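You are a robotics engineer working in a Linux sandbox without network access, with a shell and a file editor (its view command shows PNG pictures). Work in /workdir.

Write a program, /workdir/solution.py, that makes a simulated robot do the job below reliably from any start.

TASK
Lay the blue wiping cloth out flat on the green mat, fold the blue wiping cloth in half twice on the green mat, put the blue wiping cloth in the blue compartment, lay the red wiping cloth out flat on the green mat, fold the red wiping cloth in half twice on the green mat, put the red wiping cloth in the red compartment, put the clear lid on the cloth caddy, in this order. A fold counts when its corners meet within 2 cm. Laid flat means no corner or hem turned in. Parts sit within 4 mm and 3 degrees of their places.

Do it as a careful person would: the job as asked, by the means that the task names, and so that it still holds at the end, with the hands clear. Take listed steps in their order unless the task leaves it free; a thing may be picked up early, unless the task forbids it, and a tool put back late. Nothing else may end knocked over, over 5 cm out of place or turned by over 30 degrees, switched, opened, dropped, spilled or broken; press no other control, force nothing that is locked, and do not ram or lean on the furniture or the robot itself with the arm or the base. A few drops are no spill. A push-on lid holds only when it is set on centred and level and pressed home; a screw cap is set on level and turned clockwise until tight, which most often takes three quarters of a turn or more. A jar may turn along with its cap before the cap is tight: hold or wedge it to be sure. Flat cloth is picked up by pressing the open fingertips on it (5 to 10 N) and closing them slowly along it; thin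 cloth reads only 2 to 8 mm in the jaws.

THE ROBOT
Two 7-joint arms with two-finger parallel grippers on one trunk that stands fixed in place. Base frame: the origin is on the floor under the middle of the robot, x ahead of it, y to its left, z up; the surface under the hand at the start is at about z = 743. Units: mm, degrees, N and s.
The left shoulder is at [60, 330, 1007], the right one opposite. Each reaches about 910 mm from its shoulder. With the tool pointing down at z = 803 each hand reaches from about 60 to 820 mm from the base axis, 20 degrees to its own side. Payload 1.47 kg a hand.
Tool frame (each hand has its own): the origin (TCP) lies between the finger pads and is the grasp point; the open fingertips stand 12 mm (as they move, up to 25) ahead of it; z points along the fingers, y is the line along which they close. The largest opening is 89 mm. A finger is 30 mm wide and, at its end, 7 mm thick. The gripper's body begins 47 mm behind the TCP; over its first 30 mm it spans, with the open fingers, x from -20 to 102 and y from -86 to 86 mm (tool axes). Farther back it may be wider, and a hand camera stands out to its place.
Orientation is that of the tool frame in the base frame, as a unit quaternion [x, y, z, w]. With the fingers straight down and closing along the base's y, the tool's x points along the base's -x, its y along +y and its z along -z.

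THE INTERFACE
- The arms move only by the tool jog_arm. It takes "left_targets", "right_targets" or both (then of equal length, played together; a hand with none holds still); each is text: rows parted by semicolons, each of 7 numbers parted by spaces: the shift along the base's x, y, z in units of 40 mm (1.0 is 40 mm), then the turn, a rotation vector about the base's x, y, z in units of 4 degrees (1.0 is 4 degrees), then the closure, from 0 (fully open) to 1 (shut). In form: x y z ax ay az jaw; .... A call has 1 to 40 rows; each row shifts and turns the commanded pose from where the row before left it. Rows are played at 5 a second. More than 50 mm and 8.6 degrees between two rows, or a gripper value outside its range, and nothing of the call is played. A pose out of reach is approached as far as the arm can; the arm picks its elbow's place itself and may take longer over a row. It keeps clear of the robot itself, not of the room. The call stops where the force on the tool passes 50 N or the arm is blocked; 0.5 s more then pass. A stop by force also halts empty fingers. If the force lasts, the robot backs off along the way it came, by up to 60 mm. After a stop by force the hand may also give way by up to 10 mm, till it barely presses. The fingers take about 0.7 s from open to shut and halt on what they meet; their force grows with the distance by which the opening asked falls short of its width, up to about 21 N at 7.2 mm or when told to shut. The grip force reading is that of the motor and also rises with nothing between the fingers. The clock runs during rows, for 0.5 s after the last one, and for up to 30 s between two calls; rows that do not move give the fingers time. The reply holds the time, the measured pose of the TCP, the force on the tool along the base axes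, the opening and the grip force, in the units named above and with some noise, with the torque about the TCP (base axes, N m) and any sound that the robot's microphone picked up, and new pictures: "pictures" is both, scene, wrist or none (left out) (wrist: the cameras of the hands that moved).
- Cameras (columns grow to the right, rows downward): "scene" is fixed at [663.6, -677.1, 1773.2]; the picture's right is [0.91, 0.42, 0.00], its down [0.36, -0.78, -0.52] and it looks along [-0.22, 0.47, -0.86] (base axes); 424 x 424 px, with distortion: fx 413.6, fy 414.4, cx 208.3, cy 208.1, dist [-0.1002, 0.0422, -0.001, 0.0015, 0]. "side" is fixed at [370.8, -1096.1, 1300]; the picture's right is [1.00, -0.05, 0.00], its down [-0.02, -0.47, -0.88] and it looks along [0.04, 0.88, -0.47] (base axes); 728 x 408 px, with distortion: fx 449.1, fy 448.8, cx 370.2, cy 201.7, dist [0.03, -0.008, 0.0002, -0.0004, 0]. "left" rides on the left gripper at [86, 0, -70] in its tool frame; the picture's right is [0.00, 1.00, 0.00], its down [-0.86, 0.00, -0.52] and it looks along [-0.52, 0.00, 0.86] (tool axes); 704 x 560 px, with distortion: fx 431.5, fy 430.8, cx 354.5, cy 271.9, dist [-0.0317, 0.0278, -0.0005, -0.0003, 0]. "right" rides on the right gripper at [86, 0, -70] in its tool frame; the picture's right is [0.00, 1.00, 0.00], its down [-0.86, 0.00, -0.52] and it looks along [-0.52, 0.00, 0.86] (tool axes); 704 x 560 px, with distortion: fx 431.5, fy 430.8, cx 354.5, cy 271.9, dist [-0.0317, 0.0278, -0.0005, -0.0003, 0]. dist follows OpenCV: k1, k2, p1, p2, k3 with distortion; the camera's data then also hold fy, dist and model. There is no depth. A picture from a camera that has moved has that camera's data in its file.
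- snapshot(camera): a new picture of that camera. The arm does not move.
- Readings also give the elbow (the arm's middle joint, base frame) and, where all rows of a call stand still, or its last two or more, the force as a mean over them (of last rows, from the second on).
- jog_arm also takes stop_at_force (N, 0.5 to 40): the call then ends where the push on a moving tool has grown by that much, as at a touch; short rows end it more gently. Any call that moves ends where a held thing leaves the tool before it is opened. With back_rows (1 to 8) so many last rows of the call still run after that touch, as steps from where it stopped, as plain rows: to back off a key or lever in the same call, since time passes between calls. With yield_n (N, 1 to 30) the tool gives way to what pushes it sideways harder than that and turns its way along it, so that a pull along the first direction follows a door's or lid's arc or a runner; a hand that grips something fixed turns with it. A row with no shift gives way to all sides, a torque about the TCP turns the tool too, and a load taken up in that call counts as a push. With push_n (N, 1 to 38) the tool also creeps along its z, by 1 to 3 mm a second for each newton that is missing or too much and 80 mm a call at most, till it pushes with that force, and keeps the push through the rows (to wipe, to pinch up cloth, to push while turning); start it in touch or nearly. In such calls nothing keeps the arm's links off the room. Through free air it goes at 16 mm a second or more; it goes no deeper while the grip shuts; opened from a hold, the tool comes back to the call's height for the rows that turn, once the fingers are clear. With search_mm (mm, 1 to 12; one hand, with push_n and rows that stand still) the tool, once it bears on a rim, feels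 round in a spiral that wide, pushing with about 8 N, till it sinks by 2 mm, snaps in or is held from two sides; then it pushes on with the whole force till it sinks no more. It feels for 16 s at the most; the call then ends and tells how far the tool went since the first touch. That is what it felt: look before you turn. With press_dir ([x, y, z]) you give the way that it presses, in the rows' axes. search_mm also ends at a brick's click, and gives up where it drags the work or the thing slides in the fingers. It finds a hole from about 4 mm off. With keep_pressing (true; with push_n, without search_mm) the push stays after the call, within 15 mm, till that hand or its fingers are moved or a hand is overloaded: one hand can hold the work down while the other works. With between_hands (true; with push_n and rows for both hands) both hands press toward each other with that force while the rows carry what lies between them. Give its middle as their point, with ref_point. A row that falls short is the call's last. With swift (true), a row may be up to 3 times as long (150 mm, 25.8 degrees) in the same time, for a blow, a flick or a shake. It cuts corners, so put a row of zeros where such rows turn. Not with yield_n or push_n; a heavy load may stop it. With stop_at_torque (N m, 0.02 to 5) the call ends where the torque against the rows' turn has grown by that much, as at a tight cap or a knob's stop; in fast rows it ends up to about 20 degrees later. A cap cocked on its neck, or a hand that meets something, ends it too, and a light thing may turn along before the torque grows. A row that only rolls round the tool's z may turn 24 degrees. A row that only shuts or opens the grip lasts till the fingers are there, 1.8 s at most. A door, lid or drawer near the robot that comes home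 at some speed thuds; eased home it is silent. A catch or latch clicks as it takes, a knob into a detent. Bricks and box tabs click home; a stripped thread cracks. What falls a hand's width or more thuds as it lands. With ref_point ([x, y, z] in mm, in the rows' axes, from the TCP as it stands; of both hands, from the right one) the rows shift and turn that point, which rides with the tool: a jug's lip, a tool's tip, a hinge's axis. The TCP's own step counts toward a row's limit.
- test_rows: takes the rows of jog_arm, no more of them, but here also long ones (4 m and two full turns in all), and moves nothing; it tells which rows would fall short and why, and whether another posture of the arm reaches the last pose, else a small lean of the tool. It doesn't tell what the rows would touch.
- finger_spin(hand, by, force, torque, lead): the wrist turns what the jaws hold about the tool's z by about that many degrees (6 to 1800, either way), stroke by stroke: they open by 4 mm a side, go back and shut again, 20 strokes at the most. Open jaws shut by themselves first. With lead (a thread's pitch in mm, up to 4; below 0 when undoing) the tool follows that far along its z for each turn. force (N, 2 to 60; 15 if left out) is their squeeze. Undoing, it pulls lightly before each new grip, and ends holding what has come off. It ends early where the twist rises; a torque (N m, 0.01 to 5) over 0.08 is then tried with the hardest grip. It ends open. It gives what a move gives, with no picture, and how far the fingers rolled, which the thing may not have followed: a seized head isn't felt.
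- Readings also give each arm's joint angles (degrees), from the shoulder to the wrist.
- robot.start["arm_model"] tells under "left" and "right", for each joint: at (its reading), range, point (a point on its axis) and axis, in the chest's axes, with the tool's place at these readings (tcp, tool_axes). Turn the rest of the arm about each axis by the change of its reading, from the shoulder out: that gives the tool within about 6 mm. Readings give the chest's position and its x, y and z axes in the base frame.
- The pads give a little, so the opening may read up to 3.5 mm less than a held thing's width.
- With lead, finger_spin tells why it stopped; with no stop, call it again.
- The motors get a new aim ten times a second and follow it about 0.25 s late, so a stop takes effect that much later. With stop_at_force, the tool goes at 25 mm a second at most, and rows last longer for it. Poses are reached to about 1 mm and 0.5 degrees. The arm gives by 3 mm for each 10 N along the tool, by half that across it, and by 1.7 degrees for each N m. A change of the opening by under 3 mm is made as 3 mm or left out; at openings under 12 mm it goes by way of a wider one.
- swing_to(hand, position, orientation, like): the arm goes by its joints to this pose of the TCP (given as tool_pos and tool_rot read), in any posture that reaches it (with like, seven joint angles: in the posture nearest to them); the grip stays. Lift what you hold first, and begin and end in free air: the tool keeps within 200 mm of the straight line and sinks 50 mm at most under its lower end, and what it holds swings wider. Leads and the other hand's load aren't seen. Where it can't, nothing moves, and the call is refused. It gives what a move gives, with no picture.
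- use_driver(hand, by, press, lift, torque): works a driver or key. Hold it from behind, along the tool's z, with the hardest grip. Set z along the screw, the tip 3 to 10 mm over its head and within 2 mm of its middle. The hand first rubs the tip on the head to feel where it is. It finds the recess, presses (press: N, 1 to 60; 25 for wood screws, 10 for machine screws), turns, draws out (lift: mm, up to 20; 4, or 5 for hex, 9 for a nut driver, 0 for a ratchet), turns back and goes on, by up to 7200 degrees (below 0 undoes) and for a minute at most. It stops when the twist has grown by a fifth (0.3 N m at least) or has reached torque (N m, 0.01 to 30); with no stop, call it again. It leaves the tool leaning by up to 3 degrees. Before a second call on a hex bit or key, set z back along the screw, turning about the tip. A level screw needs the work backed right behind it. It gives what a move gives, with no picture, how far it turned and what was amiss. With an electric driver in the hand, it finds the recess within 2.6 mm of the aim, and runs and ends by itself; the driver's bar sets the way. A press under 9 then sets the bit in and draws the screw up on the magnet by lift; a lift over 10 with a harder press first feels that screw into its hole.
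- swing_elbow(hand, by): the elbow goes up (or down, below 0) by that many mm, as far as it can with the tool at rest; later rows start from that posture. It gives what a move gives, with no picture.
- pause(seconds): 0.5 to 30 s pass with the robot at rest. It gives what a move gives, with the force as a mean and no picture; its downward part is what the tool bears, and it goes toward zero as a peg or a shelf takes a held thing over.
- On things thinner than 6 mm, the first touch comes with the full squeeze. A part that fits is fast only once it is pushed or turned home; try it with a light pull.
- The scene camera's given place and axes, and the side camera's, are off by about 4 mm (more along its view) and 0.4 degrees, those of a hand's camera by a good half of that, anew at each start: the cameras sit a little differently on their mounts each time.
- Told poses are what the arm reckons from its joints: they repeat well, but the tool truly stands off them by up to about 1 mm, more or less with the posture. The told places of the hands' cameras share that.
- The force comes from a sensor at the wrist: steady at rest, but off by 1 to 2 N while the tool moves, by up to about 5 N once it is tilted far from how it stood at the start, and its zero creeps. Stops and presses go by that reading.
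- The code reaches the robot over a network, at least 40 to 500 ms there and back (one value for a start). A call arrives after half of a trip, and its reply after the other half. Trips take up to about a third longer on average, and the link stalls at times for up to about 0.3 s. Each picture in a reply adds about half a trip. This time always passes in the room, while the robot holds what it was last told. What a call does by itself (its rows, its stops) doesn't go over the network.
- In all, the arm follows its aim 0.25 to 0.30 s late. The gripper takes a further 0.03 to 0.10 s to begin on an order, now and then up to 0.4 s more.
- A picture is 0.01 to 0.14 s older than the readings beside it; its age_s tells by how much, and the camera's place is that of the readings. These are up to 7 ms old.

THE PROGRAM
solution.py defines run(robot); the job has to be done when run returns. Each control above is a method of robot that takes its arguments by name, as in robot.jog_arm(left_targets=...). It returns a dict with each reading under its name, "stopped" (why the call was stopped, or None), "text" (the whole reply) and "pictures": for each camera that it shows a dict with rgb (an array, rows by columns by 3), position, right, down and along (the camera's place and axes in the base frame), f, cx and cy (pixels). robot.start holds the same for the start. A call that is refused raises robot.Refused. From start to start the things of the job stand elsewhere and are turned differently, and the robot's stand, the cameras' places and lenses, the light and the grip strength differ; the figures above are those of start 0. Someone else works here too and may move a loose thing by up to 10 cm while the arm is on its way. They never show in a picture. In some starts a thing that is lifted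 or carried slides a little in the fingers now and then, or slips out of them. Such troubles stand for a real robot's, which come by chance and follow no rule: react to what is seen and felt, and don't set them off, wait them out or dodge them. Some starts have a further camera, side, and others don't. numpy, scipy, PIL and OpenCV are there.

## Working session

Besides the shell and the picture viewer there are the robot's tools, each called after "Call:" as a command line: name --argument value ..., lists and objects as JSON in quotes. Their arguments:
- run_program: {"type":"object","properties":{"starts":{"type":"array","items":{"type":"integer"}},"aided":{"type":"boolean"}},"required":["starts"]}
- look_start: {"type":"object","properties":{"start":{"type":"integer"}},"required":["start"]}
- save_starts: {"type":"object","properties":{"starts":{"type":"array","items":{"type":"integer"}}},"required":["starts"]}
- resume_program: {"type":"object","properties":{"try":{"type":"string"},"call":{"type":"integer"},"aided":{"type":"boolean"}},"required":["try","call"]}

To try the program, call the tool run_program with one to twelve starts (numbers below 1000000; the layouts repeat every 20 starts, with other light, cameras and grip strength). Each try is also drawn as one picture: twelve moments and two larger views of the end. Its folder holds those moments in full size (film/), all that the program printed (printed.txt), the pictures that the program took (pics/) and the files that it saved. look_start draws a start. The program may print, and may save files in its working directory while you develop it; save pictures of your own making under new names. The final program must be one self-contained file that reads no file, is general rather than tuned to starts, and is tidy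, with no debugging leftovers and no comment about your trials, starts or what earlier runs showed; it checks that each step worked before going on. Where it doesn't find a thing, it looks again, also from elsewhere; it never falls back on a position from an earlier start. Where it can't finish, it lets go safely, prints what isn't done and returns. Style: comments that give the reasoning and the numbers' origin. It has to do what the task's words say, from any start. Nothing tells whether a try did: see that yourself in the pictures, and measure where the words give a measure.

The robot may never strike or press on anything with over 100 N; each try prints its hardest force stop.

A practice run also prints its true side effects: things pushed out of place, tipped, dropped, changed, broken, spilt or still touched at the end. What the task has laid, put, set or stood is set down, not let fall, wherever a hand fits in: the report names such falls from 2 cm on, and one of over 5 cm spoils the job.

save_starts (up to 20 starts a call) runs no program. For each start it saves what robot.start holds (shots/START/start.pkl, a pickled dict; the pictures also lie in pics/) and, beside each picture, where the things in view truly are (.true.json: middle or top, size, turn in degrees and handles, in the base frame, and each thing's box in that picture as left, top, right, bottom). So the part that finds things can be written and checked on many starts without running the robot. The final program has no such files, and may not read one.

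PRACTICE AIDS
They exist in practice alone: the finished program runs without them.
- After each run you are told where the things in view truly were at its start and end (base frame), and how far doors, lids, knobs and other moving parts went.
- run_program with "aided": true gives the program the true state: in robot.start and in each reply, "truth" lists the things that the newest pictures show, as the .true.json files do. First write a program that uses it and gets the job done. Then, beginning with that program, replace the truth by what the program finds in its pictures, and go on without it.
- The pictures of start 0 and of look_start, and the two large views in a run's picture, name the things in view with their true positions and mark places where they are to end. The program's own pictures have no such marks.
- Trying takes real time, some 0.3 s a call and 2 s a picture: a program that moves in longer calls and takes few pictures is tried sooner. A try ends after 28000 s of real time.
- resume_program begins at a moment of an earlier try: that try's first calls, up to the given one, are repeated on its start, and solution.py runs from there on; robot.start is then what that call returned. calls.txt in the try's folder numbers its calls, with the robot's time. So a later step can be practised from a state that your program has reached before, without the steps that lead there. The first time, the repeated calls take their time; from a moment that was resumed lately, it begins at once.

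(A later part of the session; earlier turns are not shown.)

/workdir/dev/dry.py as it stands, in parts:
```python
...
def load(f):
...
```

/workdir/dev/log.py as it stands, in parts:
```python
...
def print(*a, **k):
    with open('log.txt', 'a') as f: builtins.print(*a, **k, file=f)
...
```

```bash
cd /workdir; cat src/b_vision.py
```

```text
# ---------------------------------------------------------------- vision

SIDE = 274.0        # a cloth's side, measured on one that lies flat
SEEN = SIDE + 7     # the same in an outline, which takes in some blur and shadow
CELL = SIDE / 4     # its white stripes part it into 4 by 4 squares
STRIPE = 5.4        # their width; each square has one along two of its sides


def project(shot, points):
    """Pixels of base-frame points; points that the lens model cannot place get -9."""
    d = np.asarray(points, float) - shot["position"]
    depth = d @ shot["along"]
    x, y = d @ shot["right"] / np.maximum(depth, 1), d @ shot["down"] / np.maximum(depth, 1)
    k1, k2, p1, p2, k3 = shot.get("dist", np.zeros(5))
    r = x * x + y * y
    gain = 1 + r * (k1 + r * (k2 + r * k3))
    u = shot["cx"] + shot["f"] * (x * gain + 2 * p1 * x * y + p2 * (r + 2 * x * x))
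    v = shot["cy"] + shot.get("fy", shot["f"]) * (y * gain + p1 * (r + 2 * y * y) + 2 * p2 * x * y)
    return np.where(((depth < 1) | (r > 1.6))[..., None], -9.0, np.stack([u, v], -1))


def rays(shot, pixels):
    """Base-frame directions of pixels."""
    lens = np.array([[shot["f"], 0, shot["cx"]], [0, shot.get("fy", shot["f"]), shot["cy"]], [0, 0, 1]])
    flat = cv2.undistortPoints(np.asarray(pixels, float).reshape(-1, 1, 2), lens,
                               np.asarray(shot.get("dist", np.zeros(5)), float))[:, 0]
    return shot["along"] + flat[:, :1] * shot["right"] + flat[:, 1:] * shot["down"]


def finger_mask(shot):
    """The part of a hand camera's picture that its own fingers cover."""
    mask = np.zeros(shot["rgb"].shape[:2], np.uint8)
    if "hand" in shot:
        tip, axes, opening = shot["hand"]
        end = 2 - tip_shortfall(opening)
        for side in (1, -1):
            # 30 mm wide, and thicker toward the knuckle than the 7 mm at the end.
            box = [[x, side * (opening / 2 + y), z] for x in (-17, 17)
                   for y, z in ((-2, end), (10, end), (-2, -62), (34, -62), (18, end - 25))]
            d = (tip + np.array(box) @ axes.T) - shot["position"]
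            pixels = np.stack([d @ shot["right"], d @ shot["down"]], 1) / (d @ shot["along"])[:, None]
            pixels = pixels * shot["f"] + [shot["cx"], shot["cy"]]
            cv2.fillConvexPoly(mask, cv2.convexHull(pixels.astype(np.int32)), 1)
    return mask


def colour_mask(rgb, colour):
    """Ratios of the channels, so that shade and exposure drop out."""
    r, g, b = (cv2.GaussianBlur(rgb.astype(np.float32), (0, 0), 0.7) + 2).transpose(2, 0, 1)
    if colour == "blue":
        return (b > 1.4 * r) & (b > 1.13 * g) & (b > 28)
    if colour == "red":
        # Green no higher than a little over blue keeps orange things out.
        return (r > 1.6 * g) & (r > 1.5 * b) & (g < 1.6 * b) & (r > 32)
    return (g > 1.25 * r) & (g > 1.08 * b) & (g > 20)


def disc(size):
    return cv2.getStructuringElement(cv2.MORPH_ELLIPSE, (size, size))


class TopView:
    """A picture laid onto a plane (level, or rising along y by `tilt`), a pixel a mm, indexed [x, y]."""

    def __init__(self, shot, centre, half=(330, 380), z=MAT_Z + 1.5, tilt=0.0):
        self.shot = shot
        self.origin = np.round(np.asarray(centre, float) - half)
        x, y = np.meshgrid(*(self.origin[i] + np.arange(2 * half[i]) for i in (0, 1)), indexing="ij")
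        run, rise = np.multiply.outer(heading(tilt), y - centre[1])
        pixels = project(shot, np.stack([x, centre[1] + run, z + rise], -1)).astype(np.float32)
        self.rgb = cv2.remap(shot["rgb"], pixels, None, cv2.INTER_LINEAR)
        free = 1 - finger_mask(shot)
        free[:1], free[-1:], free[:, :1], free[:, -1:] = 0, 0, 0, 0
        self.seen = cv2.remap(free, pixels, None, cv2.INTER_NEAREST)
        self.seen[:1], self.seen[-1:], self.seen[:, :1], self.seen[:, -1:] = 0, 0, 0, 0
        # Stripes and hems are near grey, the cloth between them is not.
        smooth = cv2.GaussianBlur(self.rgb.astype(np.float32), (0, 0), 0.8) + 2
        self.greyness = smooth.min(2) / smooth.max(2)
        self.stripes = cv2.morphologyEx(self.greyness, cv2.MORPH_TOPHAT, disc(13))

    def sample(self, layer, points):
        index = np.moveaxis(np.asarray(points, float) - self.origin, -1, 0)
        return map_coordinates(layer.astype(np.float32), index, order=1)

    def patches(self, mask, least=1500):
        """The connected parts of a mask with their holes filled, largest first."""
        mask = cv2.morphologyEx(mask.astype(np.uint8) & self.seen, cv2.MORPH_OPEN, disc(3))
        mask = cv2.morphologyEx(mask, cv2.MORPH_CLOSE, disc(11))  # bridges the 5 mm stripes
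        found = cv2.findContours(mask, cv2.RETR_EXTERNAL, cv2.CHAIN_APPROX_NONE)[0]
        found = sorted((c for c in found if cv2.contourArea(c) >= least), key=cv2.contourArea)
        return [Patch(self, c) for c in found[::-1]]

    def cloths(self, colour):
        body = colour_mask(self.rgb, colour)
        green = colour_mask(self.rgb, "green")
        # A pale hem shows only against the mat: it is what lies between the two colours.
        near = [cv2.dilate(m.astype(np.uint8), disc(13)) > 0 for m in (body, green)]
        table = cv2.morphologyEx((~body & ~green).astype(np.uint8), cv2.MORPH_OPEN, disc(13)) > 0
        return self.patches(body | (near[0] & near[1] & ~green & ~table))


class Patch:
    """An outline in a top view. It runs anticlockwise, so the inside is on its left."""

    def __init__(self, view, contour):
        self.view = view
        self.mask = np.zeros(view.seen.shape, np.uint8)
        cv2.drawContours(self.mask, [contour], -1, 1, -1)
        self.area = float(self.mask.sum())
        self.centre = np.argwhere(self.mask).mean(0) + view.origin
        points = contour[:, 0, ::-1].astype(float) + view.origin
        if np.sum(points[:, 0] * np.roll(points[:, 1], -1) - points[:, 1] * np.roll(points[:, 0], -1)) < 0:
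            points = points[::-1]
        # Smoothed over the pixel steps, with a point each millimetre.
        points = sum(np.roll(points, k, 0) for k in range(-2, 3)) / 5
        run = np.concatenate([[0], np.cumsum(np.linalg.norm(np.diff(points, axis=0), axis=1))])
        self.outline = np.stack([np.interp(np.arange(run[-1]), run, points[:, i]) for i in (0, 1)], 1)
        self.hidden = view.sample(cv2.erode(view.seen, disc(9)), self.outline) < 0.5
        self.whole = self.hidden.sum() < 12

    def box(self):
        """Smallest rectangle round it: centre, the axis nearest to x, size along and across that."""
        centre, size, angle = cv2.minAreaRect(self.outline.astype(np.float32))
        axis, size = np.array([np.cos(np.radians(angle)), np.sin(np.radians(angle))]), np.array(size)
        if abs(axis[0]) < abs(axis[1]):
            axis, size = across(axis), size[::-1]
        return np.array(centre), axis * np.sign(axis[0]), size

    def square(self):
        """Corners of a four-sided patch, where its sides meet: near left, far left, far right, near right."""
        centre, axis, size = self.box()
        local = (self.outline - centre) @ np.stack([axis, across(axis)], 1) / (size / 2)
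        sides = []
        for k, sign in ((0, -1), (1, 1), (0, 1), (1, -1)):
            points = self.outline[(sign * local[:, k] > 0.6) & (abs(local[:, 1 - k]) < 0.8)]
            sides.append(fit_line(points) if len(points) > 10 else
                         (centre + sign * size[k] / 2 * (axis, across(axis))[k], (across(axis), axis)[k]))
        return np.array([crossing(*sides[k], *sides[(k + 1) % 4]) for k in range(4)])

    def tips(self):
        """The same corners as they lie: a slack side draws its corner in from where the sides meet."""
        nearest = [np.linalg.norm(self.outline - end, axis=1).argmin() for end in self.square()]
        return np.array([crossing(*fit_line(self.stretch(i + 6, i + 30)), *fit_line(self.stretch(i - 6, i - 30)))
                         for i in nearest])

    def sides(self):
        """Left, far, right and near side, from tip to tip."""
        tips = self.tips()
        return np.linalg.norm(np.roll(tips, -1, 0) - tips, axis=1)

    def skew(self):
        """How far it is sheared from one side to the other; its diagonals differ by 1.41 times that."""
        tips = self.tips()
        return (length(tips[0] - tips[2]) - length(tips[1] - tips[3])) / np.sqrt(2)

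    def flaws(self):
        """The most that a corner is cut off, and the deepest dent in a side."""
        ends = self.square()
        cut = max(np.linalg.norm(self.outline - end, axis=1).min() for end in ends)
        depth = np.min([abs((self.outline - end) @ across(unit(side)))
                        for end, side in zip(ends, np.roll(ends, -1, 0) - ends)], 0)
        return float(cut), float(depth.max())

    def stripe(self, point, along):
        """The middle of the stripe that runs `along` within 20 mm of the point."""
        aside, run = np.arange(-20, 20.1, 0.5), np.arange(-14.0, 15.0, 2.0)
        points = point + aside[:, None, None] * across(along) + run[:, None] * along
        grey = np.median(self.view.sample(self.view.greyness, points), 1)
        peak = np.clip(grey - (np.median(grey) + grey.max()) / 2, 1e-9, None)
        return point + peak @ aside / peak.sum() * across(along)

    def wide_hem(self, way):
        """Of the hems toward `way` and away from it, one is a full stripe wide: the way to that one."""
        offset, whites = self.outline - self.centre, []
        between = abs(offset @ across(way)) < 0.35 * np.ptp(offset @ across(way))
        for side in (way, -way):
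            edge = self.outline[between & (offset @ side > 0)]
            grey = self.view.sample(self.view.greyness, edge - np.arange(-1.0, 11.0)[:, None, None] * side)
            whites.append(np.median(np.clip(grey - grey[-1], 0, None).sum(0)))
        return way if whites[0] > whites[1] else -way

    def halfway(self, point, along):
        """The cloth's middle line near the point: the edge of the middle stripe toward the wide hem."""
        return self.stripe(point, along) + STRIPE / 2 * self.wide_hem(across(along))

    def stretch(self, first, last):
        return self.outline[np.arange(first, last, 1 if last > first else -1) % len(self.outline)]

    def plain_round(self, point):
        """How far from the point the nearest stripe is, hems apart; 15 stray pixels do not count."""
        inner = cv2.erode(self.mask & self.view.seen, disc(15)) > 0
        marks = np.argwhere(inner & (self.view.stripes > 0.13)) + self.view.origin
        return min([CELL, *np.sort(np.linalg.norm(marks - point, axis=1))[15:16]])

    def corners(self):
        """The outline's sharp outward bends."""
        ahead, behind = (np.roll(self.outline, k, 0) - self.outline for k in (-22, 22))
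        angle = np.degrees(np.arctan2(ahead[:, 0] * behind[:, 1] - ahead[:, 1] * behind[:, 0],
                                      (ahead * behind).sum(1))) % 360
        least = np.min([np.roll(angle, k) for k in range(-20, 21)], 0)
        return [Corner(self, i) for i in np.flatnonzero((angle == least) & (angle < 135))
                if not self.hidden[i]]

    def hems(self):
        """Long straight runs of the outline from an own corner: (doubt, first end, last end)."""
        corners, found = self.corners(), []
        for corner in corners:
            for sense in (1, -1) if corner.doubt < 4 else ():
                points = self.stretch(corner.index, corner.index + sense * int(SEEN + 25))
                hidden = self.hidden[(corner.index + sense * np.arange(len(points))) % len(self.hidden)]
                run = 0
                for k in range(60, len(points), 4):
                    bow = abs((points[:k] - points[0]) @ across(unit(points[k] - points[0]))).max()
                    bend = unit(points[k] - points[k - 12]) @ unit(points[k] - points[0])
                    if bow > 16 or bend < 0.8 or hidden[k]:
                        break
                    run = k
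                end, doubt = points[run], 5.0
                for other in corners:
                    if length(other.place - points[run]) < 14:
                        end, doubt = other.place, min(other.doubt, 5.0)
                missing = SEEN - length(end - corner.place)
                if -14 < missing < 75:
                    found.append((corner.doubt + doubt + abs(missing) / 7, *(corner.place, end)[::sense]))
        return found

    def foothold(self, wish, ridge, opening, room=24):
        """The place nearest to `wish` where both open fingertips stand on the cloth."""
        shifts = np.mgrid[-room:room + 1:2, -room:room + 1:2].reshape(2, -1).T
        shifts = shifts[np.argsort(np.linalg.norm(shifts, axis=1))]
        cover = []
        for side in (1, -1):
            sole = [u * ridge + side * (opening / 2 + v) * across(ridge)
                    for u in np.linspace(-14, 14, 8) for v in (1, 4, 7)]
            cover.append(self.view.sample(self.mask, wish + shifts[:, None] + np.array(sole)).mean(1))
        cover = np.minimum(*cover)
        return wish + shifts[np.argmax(cover >= min(0.85, cover.max()))]


def fit_line(points):
    """Middle and direction (first to last) of points."""
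    middle = points.mean(0)
    way = np.linalg.svd(points - middle, full_matrices=False)[2][0]
    return middle, way * np.sign(way @ (points[-1] - points[0]))


def crossing(a, way_a, b, way_b):
    return a + way_a * np.linalg.lstsq(np.stack([way_a, -way_b], 1), b - a, rcond=None)[0][0]


class Corner:
    """A bend of a cloth's outline, and how much it looks like one of the cloth's own corners."""

    def __init__(self, patch, index):
        self.index = index
        self.place = patch.outline[index]
        (a, self.ahead), (b, self.behind) = (fit_line(patch.stretch(index + 6 * s, index + 48 * s)) for s in (1, -1))
        self.inward = unit(self.ahead + self.behind)
        meet = crossing(a, self.ahead, b, self.behind)
        if abs(self.ahead @ self.behind) < 0.77 and length(meet - self.place) < 8:
            self.place = meet
        near = patch.stretch(index - 10, index + 11)
        bend = np.degrees(np.arccos(np.clip(unit(near[0] - near[10]) @ unit(near[20] - near[10]), -1, 1)))
        # An own corner is sharp and a whole cell from any stripe; no other place is more than half a cell.
        self.doubt = (CELL - patch.plain_round(self.place)) / 11 + max(0.0, bend - 90) / 28


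LID = np.array([366.0, 184.0])  # the lid and the caddy's rim, measured in top views
RIM_Z = TABLE_Z + 50            # this and the lid's heights were measured by touch
SEAT_Z = RIM_Z - 7              # the lid stands on a 7 mm lip, which goes down inside the rim
PLATE = 10.0                    # the lid's top over the foot of that lip
KNOB = 30.0                     # the middle of its knob's head over the same; it is as wide


def fit_rim(view, centre, turns, search):
    """Centre and turn of the lid-sized rectangle with the sharpest edges near a guess."""
    light = np.log(view.rgb.astype(np.float32).mean(2) + 8)
    seen, best = cv2.erode(view.seen, disc(9)), (-1.0, centre, 0.0)
    for turn in turns:
        axes, score, middle = (heading(turn), across(heading(turn))), 1.0, np.array(centre, float)
        for k, (out, along) in enumerate((axes, axes[::-1])):
            # Both edges are searched a little farther than `search`, as the size is known to 2 mm.
            deep = np.arange(-search - 3, search + 3.5, 0.5)
            run = np.linspace(-0.4, 0.4, 40) * LID[1 - k]
            edges = []
            for side in (1, -1):
                points = centre + (side * LID[k] / 2 + deep)[:, None, None] * out + run[:, None] * along
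                step = view.sample(light, points + out) - view.sample(light, points - out)
                edges.append(abs(np.median(step * view.sample(seen, points), 1)))
            pairs = np.sqrt(np.outer(*edges)) * (abs(deep[:, None] - deep) <= 3)
            i, j = np.unravel_index(pairs.argmax(), pairs.shape)
            score, middle = score * np.sqrt(pairs[i, j]), middle + (deep[i] + deep[j]) / 2 * out
        best = max(best, (score, middle, float(turn)), key=lambda b: b[0])
    return best[1], best[2], best[0]


def knobs_in(view):
    """Places that look like the lid's knob: 30 mm wide with a dark outline (its top may shine)."""
    light = np.log(view.rgb.astype(np.float32).max(2) + 40)
    radius = np.hypot(*np.mgrid[-30:31, -30:31])
    sector = np.degrees(np.arctan2(*np.mgrid[-30:31, -30:31])) % 360 // 45

    def mean(layer, k, low, high):
        part = ((sector == k) & (radius > low) & (radius < high)).astype(np.float32)
        return cv2.filter2D(layer, -1, part / part.sum())

    # The outline has to show all the way round, which rules out edges and corners of dark things.
    darkest = cv2.erode(light, disc(5))
    contrast = np.min([mean(light, k, 21, 27) - mean(darkest, k, 12, 15) for k in range(8)], 0)
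    contrast *= cv2.erode(view.seen, disc(55))
    peaks = np.argwhere((contrast == cv2.dilate(contrast, disc(41))) & (contrast > 0.42))  # a knob has 0.6 or more
    ways, reach = np.stack([heading(a) for a in range(0, 360, 10)]), np.arange(11.0, 20.0, 0.25)
    for peak in sorted(peaks, key=lambda p: -contrast[tuple(p)])[:3]:
        place = peak + view.origin
        for _ in range(2):
            rise = np.gradient(view.sample(light, place + reach[:, None, None] * ways), axis=0)
            place = place + 2 * (reach[rise.argmax(0)] @ ways) / len(ways)
        yield place, contrast[tuple(peak)]


def caddy_in(shot, near):
    """Centre and turn of the open caddy, or None."""
    view = TopView(shot, near, (330, 260), RIM_Z)
    floors = [view.patches(colour_mask(view.rgb, colour), 12000) for colour in ("blue", "red")]
    pairs = [(a.box()[0], b.box()[0]) for a in floors[0] for b in floors[1] if 130 < length(a.centre - b.centre) < 200]
    if not pairs:
        return None
    blue, red = pairs[0]
    turn = (np.degrees(np.arctan2(*(red - blue)[::-1])) + 90) % 180 - 90
    # The floors lie deeper than the rim, so they seem nearer to the camera's foot than they are.
    eye = shot["position"]
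    centre = eye[:2] + ((blue + red) / 2 - eye[:2]) * (eye[2] - MAT_Z) / (eye[2] - RIM_Z)
    centre, turn, _ = fit_rim(view, centre, turn + np.arange(-5, 5.1, 0.25), 7)
    return np.array([*centre, turn])


def lid_in(shot, near):
    """Centre, turn and tilt of the lid: on the table, on the caddy, or leaning on it; or None."""
    best = (0.02, None)  # in log light its edges step by 0.1 or more, the knob's outline by 0.6
    # Leaning on the caddy's long wall, it is tilted by 16 degrees at least and 33 at most.
    for foot, tilt in ((TABLE_Z, 0), (SEAT_Z + 3, 0), *((TABLE_Z + 92 * heading(t)[1], t) for t in (18, 24, 30))):
        upright, back = heading(tilt)
        for knob, contrast in knobs_in(TopView(shot, near, (250, 220), foot + KNOB * upright)):
            centre = knob + [0, (KNOB - PLATE) * back]
            view = TopView(shot, centre, (220, 220), foot + PLATE * upright, tilt)
            turn = fit_rim(view, centre, np.arange(-45, 45, 1.5), 5)[1]
            turn, sharpness = fit_rim(view, centre, turn + np.arange(-1.5, 1.6, 0.25), 5)[1:]
            best = max(best, (sharpness * contrast, np.array([*centre, turn, tilt])), key=lambda b: b[0])
    return best[1]
```

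```bash
cd /workdir; cat dev/x0.py dev/x5.py dev/x6.py; cat dev/f2a.py; cat dev/dry.py
```

```text
# ---- resume harness
def begin(robot, colour='blue', error=None):
    job = Job(robot); arms = LOG['arms'] = job.arms; LOG['colour'] = colour
    job.mat = np.array(_thing(arms, 'green mat')['top'][:2]); job.mat_size = np.array([380., 350])
    job.middle = job.mat + [-12.0, np.clip(-0.1 * job.mat[1], -8, 8)]; job.caddy = job.mat + [0, -300]
    job.places[colour] = job.mat
    if error: arms.camera_error = {h: np.array(e) for h, e in zip(('right', 'left'), error)}
    return job, arms, job.hands
E17 = ([1.52, 0.96], [-0.27, -1.9]); E0 = ([3.22, -2.26], [-2.34, 1.75])
CROPS = []
def peek(arms, tag, hands=HANDS):
    "own camera's view of the jaws"
    say(arms, tag, _tips(arms_of(arms)))
    for h in hands:
        s = _picture(arms, h); u, v = project(s, arms.tip(h)).astype(int)
        im = s['rgb'][max(v - 130, 0):v + 170, u - 170:u + 170, ::-1].copy(); im = cv2.resize(im, (340, 300))
        cv2.putText(im, '%s %s' % (tag, h[0]), (4, 14), 0, 0.5, (0, 255, 255), 1); CROPS.append(im)
    tile()
def top(job, tag, hand='right', xy=None, height=330.0):
    v = job.look(hand, job.mat if xy is None else xy, height); t = _cloth(job.arms)
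    c = np.array(t['centre'][:2]); w = TopView(v.shot, c, (150, 170)); im = w.rgb[:, :, ::-1].copy()
    for k in t['own_corners']: cv2.circle(im, (int(k[1] - w.origin[1]), int(k[0] - w.origin[0])), 3, (0, 255, 255), 1)
    cv2.putText(im, tag, (4, 14), 0, 0.5, (0, 255, 255), 1); CROPS.append(im); tile()
    say(job.arms, tag, 'SPREAD %.0f' % spread(job.arms), [ints(q) for q in pairs(job.arms)])
    return job.cloth_in(v, LOG['colour'])
def tile(cols=4):
    ims = CROPS + [np.zeros_like(CROPS[0])] * (-len(CROPS) % cols)
    cv2.imwrite('crops.png', np.vstack([np.hstack(ims[i:i + cols]) for i in range(0, len(ims), cols)]))
class arms_of:
    def __init__(s, arms): s.arms = arms
def far_peek(arms, tag, h, at):
    say(arms, tag, _tips(arms_of(arms)))
    s = _picture(arms, h); u, v = project(s, np.array(at, float)).astype(int); u = np.clip(u, 200, 504); v = np.clip(v, 176, 384)
    im = cv2.resize(s['rgb'][v - 176:v + 176, u - 200:u + 200, ::-1].copy(), (340, 300))
    cv2.putText(im, '%s %s' % (tag, h[0]), (4, 14), 0, 0.5, (0, 255, 255), 1); CROPS.append(im); tile()
def variant():
    lines = open('/workdir/dev/queue.txt').read().strip().split('\n')
    if 'dry' not in os.getcwd(): open('/workdir/dev/queue.txt', 'w').write('\n'.join(lines[1:]))
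    print('VARIANT', lines[0]); V.update(eval('dict(%s)' % lines[0]))
def run(robot):
    job, arms, hands = begin(robot, error=E17); variant()
    try:
        cloth = job.find_cloth('blue'); k0 = own(arms)
        job.fold_second(cloth)
        c = top(job, 'end', xy=job.mat + [-35, 10]); print(meas(c))
        if V.get('stow'):
            centre, axis, view = job.find_compartment('blue')
            job.carry_in(c, centre, axis); top(job, 'stowed', xy=centre)
    except Exception: fail()
def relay(self, packet, high, lean=0.0, drag=60.0):
    arms, hands, ends = self.arms, self.hands, packet.square()
    back, line = (ends[2] + ends[3]) / 2, unit(ends[2] - ends[3])
    hands.scoop("right", back, across(line), yaw_along("right", line))
    say(arms, '   scooped', _tips(self))
    tail = length((ends[0] + ends[1]) / 2 - back) - V["deep"]
    yaw = yaw_along("right", (1, 0)); x = arms.pose["right"][0]
    roll = roll_for(yaw, (0, -1), lean); land = 9.0 + lean / 10
    if high:
        points = ramp(tail + 8, 12, 3.0)
        points += [(points[-1][0] + 0.7 * drag, 20.0), (points[-1][0] + drag, land)]
        y = self.mat[1] - 45 + points[-1][0]
        start = changed(pose((x, y), MAT_Z + points[0][1] + CLEAR, yaw), roll=roll)
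        arms.move({"right": [changed(arms.pose["right"], z=start[2]), start]}, 32.0, hold=3)
        say(arms, '   hang', _tips(self))
        arms.move({"right": [changed(start, (0, -u, 0), z=MAT_Z + z) for u, z in points]}, 24.0)
    else:
        p = arms.pose["right"]
        arms.move({"right": [changed(p, (0, -drag / 2, 0), z=MAT_Z + 25, roll=roll), changed(p, (0, -drag, 0), z=MAT_Z + land, roll=roll)]}, 16.0)
    say(arms, '   laid', _tips(self))
    hands.slip_off(["right"], (0, -1))
    return arms.pose["right"][:2] + [0, 85]
Job.aside = lambda self, hand: pose((self.mat[0] - 100, self.mat[1] + 420 * OUTWARD[hand]), 900, self.arms.pose[hand][3], 40.0)
def run(robot):
    job, arms, hands = begin(robot, error=E17); variant()
    try:
        cloth = job.find_cloth('blue')
        at = job.fold_second(cloth)
        c = top(job, 'end', xy=at)
        for step in V['steps']:
            at = relay(job, c, *step); c = top(job, str(step), xy=at)
        if V.get('stow'):
            centre, axis, view = job.find_compartment('blue')
            job.carry_in(c, centre, axis); top(job, 'stowed', xy=centre)
    except Exception: fail()
import sys,numpy as np
sys.path.insert(0,'dev'); from rr import *
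def ids(k):
    "B1 B2 T2 T1 from the strip: right top, right bottom, left bottom, left top"
    k=np.array(k,float); o=np.argsort(k[:,1]); R,L=o[:2],o[2:]
    return R,L
for d in sorted(glob.glob('/workdir/runs/%s_*'%sys.argv[1])):
    try: R=[json.loads(l) for l in open(d+'/rec.jsonl')]
    except FileNotFoundError: continue
    for r in R:
        if r['kind']=='f1':
            k=np.array(r['before']['k']); near=set(np.argsort(k[:,0])[:2]); right=set(np.argsort(k[:,1])[:2])
            f=lambda n,rt:[i for i in range(4) if (i in near)==n and (i in right)==rt][0]
            order=[f(True,True),f(False,True),f(False,False),f(True,False)]
        if r['kind'] in('f2','neat','shear','stow'):
            print(d.split('start')[1],r['kind'],r.get('v',''))
            for tag in ('before','hang','laid','after'):
                if tag in r and r[tag]['k']:
                    k=np.array(r[tag]['k'])[order]
                    if r['kind']=='f2' and tag=='before': print('    strip  R %s L %s'%((k[1]-k[0]).round().astype(int).tolist(),(k[2]-k[3]).round().astype(int).tolist())); continue
                    print('    %-6s'%tag,(k-k.mean(0)).round().astype(int).tolist(),{h[0]:np.round(np.array(v)-[0,0,743,0],1).tolist() for h,v in r[tag]['tips'].items()} if tag=='hang' else '')
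import sys, glob, pickle, traceback, os
sys.path.insert(0, '/workdir/dev'); from mock import Mock
exec(''.join(open(f).read() for f in sorted(glob.glob('/workdir/src/*.py'))))
if os.environ.get('DEV'):
    os.makedirs('/tmp/dry', exist_ok=True); sys.argv[2:] = [os.path.abspath(f) for f in sys.argv[2:]]
    _src = ''.join(open(f).read() for f in os.environ['DEV'].split()); os.chdir('/tmp/dry'); _print = print; exec(_src); _dprint = print
import builtins
def load(f):
    shot, t, tips, col, T = pickle.load(open(f, 'rb'))
    rob = Mock(); rob.r['truth'] = rob.start['truth'] = T; job = Job(rob); rob.shot = shot
    if os.environ.get('DEV'): LOG['arms'] = job.arms; LOG['colour'] = col
    s = f.split('_start')[1].split('/')[0]
    import json
    job.mat = np.array(next(x for x in json.load(open('/workdir/shots/%d/pics/000_scene.true.json' % (int(s) % 20)))['things'] if x['name'] == 'green mat')['top'][:2])
    job.mat_size = np.array([380., 350]); job.middle = job.mat + [-12.0, np.clip(-0.1 * job.mat[1], -8, 8)]
    job.look('right', job.mat)
    return job, job.cloth_in(TopView(shot, job.mat), col), t
if __name__ == '__main__':
  for f in sys.argv[2:]:
    job, cloth, t = load(f)
    try:
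        t0 = job.arms.reading['time_s']
        exec(sys.argv[1]); builtins.print(f[-24:], 'ok %.0fs' % (job.arms.reading['time_s'] - t0))
    except Exception: builtins.print(f[-24:], ''.join(traceback.format_exc().splitlines(True)[-4:]))
```

```bash
cd /workdir; python3 - <<'E'
import glob,re,numpy as np,pickle
# trail hangs: depth of the pinch from the nearest own corner, and true hanging length
rows=[]
for d in sorted(glob.glob('runs/053_*')):
    for l in open(d+'/log.txt'):
        m=re.match(r'\s*(\d+)s\s+hang l\((-?\d+),(-?\d+),(-?\d+)\)w([\d.]+) ((?:-?\d+,-?\d+,-?\d+ ?){4})',l)
        if m:
            t=np.array([float(m[i]) for i in (2,3,4)]); k=np.array([[float(v) for v in q.split(',')] for q in m[6].split()])
            rows.append((np.linalg.norm(k-t,axis=1).min(), t[2]-k[:,2].min(), float(m[5])))
rows.sort()
print(' '.join('%d:%d(%.1f)'%r for r in rows))
s=pickle.load(open('shots/0/start.pkl','rb'))
print([j['range'] for j in s['arm_model']['left']['joints']] if 'joints' in s['arm_model']['left'] else s['arm_model']['left'])
E
python3 dev/f2a.py 053 | head -70; grep -h "ridge" runs/053_*/log.txt | head -40 | tr '\n' ';'
```

```text
2:292(3.6) 3:197(4.4) 5:188(3.6) 5:231(4.0) 12:184(3.6) 14:250(3.3) 14:192(4.4) 15:247(5.0) 16:241(2.9) 17:237(3.5) 18:318(2.4) 18:340(3.6) 19:322(2.9) 19:306(2.4) 21:237(3.3) 21:312(2.4) 21:334(2.8) 21:247(2.9) 21:266(3.2) 22:235(5.0) 22:279(2.5) 22:315(2.4) 22:331(3.1) 23:303(9.7) 23:264(2.9) 23:315(2.6) 23:342(2.9) 24:338(2.3) 25:346(2.6) 25:288(2.4) 25:220(2.9) 26:307(2.9) 26:199(2.9) 26:335(1.9) 27:316(2.3) 27:310(2.8) 27:332(2.8) 28:184(4.8) 28:311(2.6) 28:304(2.9) 29:276(3.2) 29:292(2.8) 29:298(3.3) 29:304(2.9) 29:124(3.2) 29:313(2.4) 30:302(2.4) 30:195(2.9) 31:251(2.6) 31:298(2.9) 32:314(2.8) 32:307(2.5) 32:255(3.2)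 34:301(2.9) 34:308(2.9) 36:262(3.1) 38:297(3.9) 38:169(6.1) 39:201(5.5) 41:255(4.0) 42:230(4.4) 43:283(3.6) 44:284(3.6) 45:297(4.1) 46:288(3.6) 48:276(2.9) 49:258(2.9) 49:283(3.6) 50:266(3.6) 50:287(3.6) 53:275(4.0) 55:286(3.2) 55:205(3.6) 56:285(2.0) 57:165(3.6) 58:247(2.6) 59:285(3.2) 66:189(3.6) 82:230(4.3) 86:241(3.5) 87:256(4.8) 87:259(2.4) 90:253(6.1) 100:265(2.4) 110:231(2.6)
{'at': [81.89, -40.63, -48.31, 126.51, -29.33, 84.04, -135.23], 'range': [[-175.0, 175.0], [-116.0, 118.0], [-175.0, 175.0], [-3.0, 181.0], [-175.0, 175.0], [-95.0, 178.0], [-175.0, 175.0]], 'point': [[60.0, 330.0, 0.0], [60.0, 330.0, 0.0], [33.1, 518.9, 222.4], [75.6, 498.2, 245.1], [349.1, 280.2, 276.9], [349.1, 280.2, 276.9], [403.2, 226.7, 180.0]], 'axis': [[0.0, 0.0, -1.0], [0.99, 0.1411, 0.0], [0.0919, -0.6446, -0.7589], [0.5785, 0.6549, -0.4863], [-0.7061, 0.7005, 0.1034], [0.7044, 0.7098, 0.0011], [-0.0011, -0.0005, 1.0]], 'slides': [False, False, False, False, False, False, False], 'tcp': [403.3, 226.8, 30.2], 'tool_axes': [[-1.0, 0.0001, -0.0011], [0.0001, 1.0, 0.0005], [0.0011, 0.0005, -1.0]]}
1 f2 tail=30 lean=30
    strip  R [2, -1, -3] L [1, 6, -2]
    hang   [[-12, -23, 7], [8, -24, -11], [10, 19, -7], [-4, 27, 11]] {'l': [504.0, 213.0, 162.7, 5.2], 'r': [401.8, 220.8, 146.0, 2.8]}
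    laid   [[-15, -15, -4], [-7, -12, 4], [21, 24, -4], [0, 4, 4]] 
    after  [[-15, -16, -4], [-6, -12, 5], [20, 25, -5], [1, 4, 4]] 
12 f2 tail=30 lean=15
    strip  R [0, -11, -9] L [-5, -6, 0]
    hang   [[-8, -20, 12], [4, -18, -12], [7, 16, -9], [-3, 22, 9]] {'l': [499.4, 313.8, 163.2, 3.6], 'r': [401.6, 321.1, 146.5, 2.4]}
    laid   [[-5, -24, 0], [-4, -36, -1], [15, 40, 2], [-6, 20, -1]] 
    after  [[-5, -24, 0], [-4, -35, -1], [15, 41, 2], [-7, 19, -1]] 
16 f2 tail=30 lean=15
    strip  R [-2, 0, -2] L [-3, 0, -3]
    hang   [[5, -12, 3], [-3, -7, -4], [-3, 6, -4], [1, 14, 6]] {'l': [497.1, 270.8, 151.0, 3.9], 'r': [402.0, 273.1, 146.4, 5.2]}
    laid   [[16, -10, 0], [0, 4, 0], [-8, 5, 0], [-7, 1, 2]] 
    after  [[15, -11, 0], [0, 3, 0], [-8, 6, 0], [-8, 1, 2]] 
16 neat rtail=60 deep=35
    before [[15, -11, 0], [0, 3, 0], [-8, 6, 0], [-8, 1, 2]] 
    hang   [[-10, -6, 4], [21, -2, -11], [13, -4, -11], [-23, 12, 19]] {'r': [454.4, 301.1, 144.1, 10.9]}
    laid   [[-50, -40, 4], [49, 38, -6], [42, 42, 0], [-42, -40, 3]] 
    after  [[-49, -37, 4], [48, 42, -7], [43, 43, 0], [-41, -47, 2]] 
18 f2 tail=60 lean=15
    strip  R [2, -2, -3] L [0, 7, -2]
    hang   [[-4, -12, 2], [2, -11, -6], [4, 11, -6], [-2, 13, 10]] {'l': [406.8, 199.8, 145.8, 4.8], 'r': [502.6, 200.2, 150.7, 4.0]}
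    laid   [[5, -9, -2], [2, 7, -2], [-2, 7, 0], [-4, -6, 4]] 
    after  [[5, -9, -2], [2, 7, -2], [-2, 8, 0], [-5, -5, 4]] 
18 neat rtail=60 deep=35
    before [[5, -9, -2], [2, 7, -2], [-2, 8, 0], [-5, -5, 4]] 
    hang   [[-24, -14, 4], [-3, -9, -7], [10, 14, -3], [17, 9, 7]] {'r': [453.8, 197.8, 142.3, 3.2]}
    laid   [[-18, -12, -4], [-2, 4, -4], [6, 8, 2], [15, -1, 6]] 
    after  [[-18, -12, -4], [-2, 4, -2], [6, 8, 2], [14, 0, 4]] 
18 stow 
    before [[5, -9, -2], [2, 7, -2], [-2, 8, 0], [-5, -5, 4]] 
    hang   [[-24, -14, 4], [-3, -9, -7], [10, 14, -3], [17, 9, 7]] {'r': [453.8, 197.8, 142.3, 3.2]}
    laid   [[-18, -12, -4], [-2, 4, -4], [6, 8, 2], [15, -1, 6]] 
    after  [[-18, -7, -5], [-6, 4, -4], [2, 5, 6], [22, -3, 4]] 
19 f2 tail=30 lean=30
    strip  R [-2, 7, 0] L [7, 12, -11]
    hang   [[-22, -12, 10], [2, -32, -12], [41, 20, -15], [-20, 24, 18]] {'l': [400.3, 177.0, 143.9, 2.4], 'r': [499.7, 163.5, 162.5, 3.6]}
    laid   [[-32, -18, 1], [10, -3, -5], [36, 29, -1], [-14, -7, 5]] 
    after  [[-33, -18, 0], [11, -3, -5], [36, 29, 0], [-15, -7, 5]] 
19 f2 tail=30 lean=30
    strip  R [-10, -12, -3] L [7, 0, -4]
    hang   [[8, -7, 12], [0, -9, -6], [2, 5, -8], [-8, 12, 2]] {'l': [401.3, 174.0, 145.2, 4.1], 'r': [500.7, 170.6, 151.2, 3.6]}
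    laid   [[9, -22, 0], [1, 7, -2], [1, 11, -1], [-11, 5, 2]] 
    after  [[8, -22, 0], [1, 7, -2], [1, 11, -1], [-11, 5, 3]] 
19 neat rtail=60 deep=35
    before [[8, -22, 0], [1, 7, -2], [1, 11, -1], [-11, 5, 3]] 
    hang   [[15, -9, 8], [-3, -11, -6], [0, 7, -6], [-12, 14, 6]] {'r': [452.5, 202.6, 146.0, 4.3]}
    laid   [[8, -20, -5], [-3, 8, 0], [3, 10, 1], [-9, 2, 5]] 
    after  [[8, -20, -5], [-2, 8, 0], [2, 10, 1], [-8, 2, 4]] 
19 stow 
    before [[8, -22, 0], [1, 7, -2], [1, 11, -1], [-11, 5, 3]] 
    hang   [[15, -9, 8], [-3, -11, -6], [0, 7, -6], [-12, 14, 6]] {'r': [452.5, 202.6, 146.0, 4.3]}
    laid   [[8, -20, -5], [-3, 8, 0], [3, 10, 1], [-9, 2, 5]] 
    after  [[12, -10, -6], [-6, 4, 0], [0, 6, 0], [-6, 0, 6]] 
25 f2 tail=30 lean=30
    strip  R [1, -2, -1] L [4, -2, -1]
    hang   [[6, -6, 4], [0, -1, -6], [0, 0, -6], [-6, 8, 8]] {'l': [394.8, 122.4, 145.8, 4.3], 'r': [492.5, 117.2, 156.0, 5.3]}
    laid   [[7, -12, -1], [0, 6, -1], [0, 9, 0], [-8, -4, 2]] 
    after  [[6, -12, -1], [0, 6, -1], [0, 9, 0], [-8, -4, 2]] 
25 neat rtail=60 deep=30
    before [[6, -12, -1], [0, 6, -1], [0, 9, 0], [-8, -4, 2]] 
    hang   [[21, -10, -2], [-1, -6, -10], [1, 0, -10], [-20, 17, 24]] {'r': [401.9, 161.3, 152.6, 3.1]}
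    laid   [[22, -5, 0], [-1, 10, 0], [0, 14, 1], [-22, -19, 0]] 
    after  [[22, -5, 0], [-1, 10, 0], [0, 14, 1], [-22, -18, 0]] 
7 f2 tail=30 lean=30
    strip  R [-7, -12, -11] L [-7, 3, -3]
    hang   [[12, -16, 9], [3, -6, -19], [8, 4, -16], [-23, 18, 25]] {'l': [431.7, 210.1, 163.2, 3.6], 'r': [345.9, 221.2, 146.7, 3.6]}
    laid   [[22, -27, -1], [3, 21, -1], [6, 22, 0], [-30, -16, 1]] 
    after  [[21, -28, 0], [3, 20, 0], [6, 22, 0], [-31, -14, 0]] 
     ridge 0 5.2 0.4;     ridge 7 5.2 2.8;     ridge 14 5.2 2.8;     ridge 0 3.6 2.4;     ridge 7 3.6 2.4;     ridge 14 3.6 2.4;     ridge 0 3.9 5.2;     ridge 0 4.0 4.8;     ridge 0 3.6 0.0;     ridge 7 3.6 0.0;     ridge 14 3.6 2.4;     ridge 0 4.1 4.1;     ridge 0 5.3 3.1;     ridge 7 5.3 4.8;     ridge 0 2.4 0.0;     ridge 7 2.4 0.0;     ridge 14 2.4 0.0;     ridge 0 8.4 0.0;     ridge 7 8.4 0.0;     ridge 14 8.4 0.0;     ridge 0 2.6 0.0;     ridge 7 2.6 0.0;     ridge 14 2.6 0.0;     ridge 0 3.6 2.3;     ridge 7 3.6 3.3;     ridge 14 3.6 4.0;     ridge 0 2.9 0.0;     ridge 7 2.9 0.0;     ridge 14 2.9 0.8;
```

```bash
cd /workdir; cat dev/mock.py; cat dev/rr.py; cat dev/mk.sh; grep -h SHORT runs/053_*/log.txt | cut -c1-260
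```

```text
"""Offline stand-in: integrates rows, has a floor, hands out stored pictures."""
import pickle, glob, numpy as np
from scipy.spatial.transform import Rotation as Ro
class Mock:
    class Refused(Exception): pass
    def __init__(s, start=0):
        s.start = pickle.load(open('/workdir/shots/%d/start.pkl' % start, 'rb')); s.r = {k: v for k, v in s.start.items() if k != 'pictures'}
        s.p = {h: np.array(s.r[h + '_tool_pos']) for h in ('left', 'right')}; s.R = {h: Ro.from_quat(s.r[h + '_tool_rot']) for h in s.p}
        s.yaw = dict.fromkeys(s.p, 0.0); s.shot = None; s.floor = 745.0
    def jog_arm(s, **k):
        n = 0
        for h in s.p:
            if h + '_targets' not in k: continue
            rows = np.array([[float(v) for v in r.split()] for r in k[h + '_targets'].split(';')]); n = len(rows)
            assert n <= 40 and np.isfinite(rows).all()
            for r in rows:
                assert np.linalg.norm(r[:3]) * 40 <= 50 and 0 <= r[6] <= 1 and (np.linalg.norm(r[3:6]) * 4 <= 8.6 or not r[:5].any()), r
                s.p[h] = s.p[h] + r[:3] * 40; s.R[h] = Ro.from_rotvec(r[3:6] * 4, degrees=True) * s.R[h]; s.yaw[h] += r[5] * 4
            w = max(89 * (1 - rows[-1][6]), 2.0); A = s.R[h].as_matrix()
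            tip = s.p[h][2] + A[2, 2] * (np.sqrt(55 ** 2 - (w / 2 - 9) ** 2) - 30) - 15 * abs(A[2, 0])
            f = max(0, s.floor - tip) / 0.33
            s.r.update({h + '_tool_pos': list(s.p[h] + [0, 0, f * 0.33]), h + '_tool_rot': list(s.R[h].as_quat()), h + '_grip_width': w, h + '_contact_force': [0, 0, f],
                        h + '_joint angles': [0] * 6 + [(1 if h == 'left' else -1) * s.yaw[h] - 135]})
        s.r['time_s'] += 0.2 * n + 0.7
        return dict(s.r, stopped=None)
    def swing_elbow(s, **k): return dict(s.r, stopped=None)
    pause = swing_elbow
    def snapshot(s, camera): return dict(s.r, pictures={camera: s.shot})
    def swing_to(s, hand, position, orientation, like):
        s.p[hand] = np.array(position); s.R[hand] = Ro.from_quat(orientation); s.yaw[hand] = 0.0
        s.r.update({hand + '_tool_pos': list(position), hand + '_tool_rot': list(orientation), hand + '_joint angles': list(like)})
        return dict(s.r, stopped=None)
import json, glob, sys
def recs(run, kinds=None):
    out = []
    for d in sorted(glob.glob('/workdir/runs/%s_*' % run)):
        try: R = [json.loads(l) for l in open(d + '/rec.jsonl')]
        except FileNotFoundError: continue
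        for r in R:
            r['d'] = d; r['s'] = d.split('_start')[1]
            if not kinds or r['kind'] in kinds: out.append(r)
    return out
def pic(r, key='pic'): return '%s/k_%02d.pkl' % (r['d'], r[key])
if __name__ == '__main__':
    for r in recs(sys.argv[1], sys.argv[2].split(',')):
        print(*[pic(r, k) for k in sys.argv[3].split(',')])
#!/bin/bash
cd /workdir; cat src/*.py "$@" > solution.py; python3 -m py_compile solution.py
SHORT {'left': ([376, -85, 759, 185, 0, 0, 36], [375, -64, 844, 181, 0, 0, 36], [-98, -16, 148, 117, 11, 50, 44]), 'right': ([604, -64, 759, -175, 0, 0, 36], [604, -64, 839, -175, 0, 0, 36], [-129, -36, 149, 90, 21, 60, 8])} [[105, 213, 1277], [213, -187, 1218
SHORT {'left': ([387, -61, 845, 246, 0, 0, 40], [386, -62, 818, 246, 0, 0, 40], [-101, -19, 149, 118, 13, 46, 107])} [[112, 200, 1270], [204, -208, 1237]]
SHORT {'left': ([397, -164, 1027, 90, 0, 0, 0], [438, -73, 1067, 90, 0, 0, 0], [175, -42, -94, 74, -43, 100, -18]), 'right': ([397, -494, 983, -120, 31, 0, 89], [415, -390, 953, -112, 51, 0, 89], [-130, 82, 104, 142, -29, 64, -65])} [[261, 294, 1223], [-87, -5
SHORT {'left': ([397, -164, 975, 90, 0, 0, 0], [432, -91, 1027, 90, 0, 0, 0], [176, -48, -90, 78, -49, 98, -13]), 'right': ([397, -494, 983, -120, 31, 0, 89], [407, -424, 963, -115, 45, 0, 89], [-132, 77, 109, 139, -28, 68, -63])} [[283, 295, 1201], [-93, -571
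SHORT {'left': ([397, -164, 1093, 90, 0, 0, 0], [448, -50, 1107, 90, 0, 0, 0], [175, -41, -91, 67, -43, 106, -21]), 'right': ([397, -494, 983, -120, 31, 0, 89], [420, -353, 943, -110, 58, 0, 89], [-128, 84, 99, 145, -28, 59, -68])} [[257, 294, 1227], [-79, -59
SHORT {'left': ([397, -164, 1057, 90, 0, 0, 0], [442, -64, 1088, 90, 0, 0, 0], [176, -40, -94, 70, -41, 102, -20]), 'right': ([397, -494, 983, -120, 31, 0, 89], [412, -389, 953, -113, 52, 0, 89], [-131, 82, 104, 142, -28, 64, -65])} [[256, 292, 1228], [-90, -5
SHORT {'left': ([397, -164, 975, 90, 0, 0, 0], [427, -94, 1022, 90, 0, 0, 0], [175, -44, -94, 80, -44, 94, -15]), 'right': ([397, -494, 983, -120, 31, 0, 89], [409, -423, 963, -115, 45, 0, 89], [-132, 76, 109, 139, -28, 68, -63])} [[271, 294, 1214], [-92, -571
```

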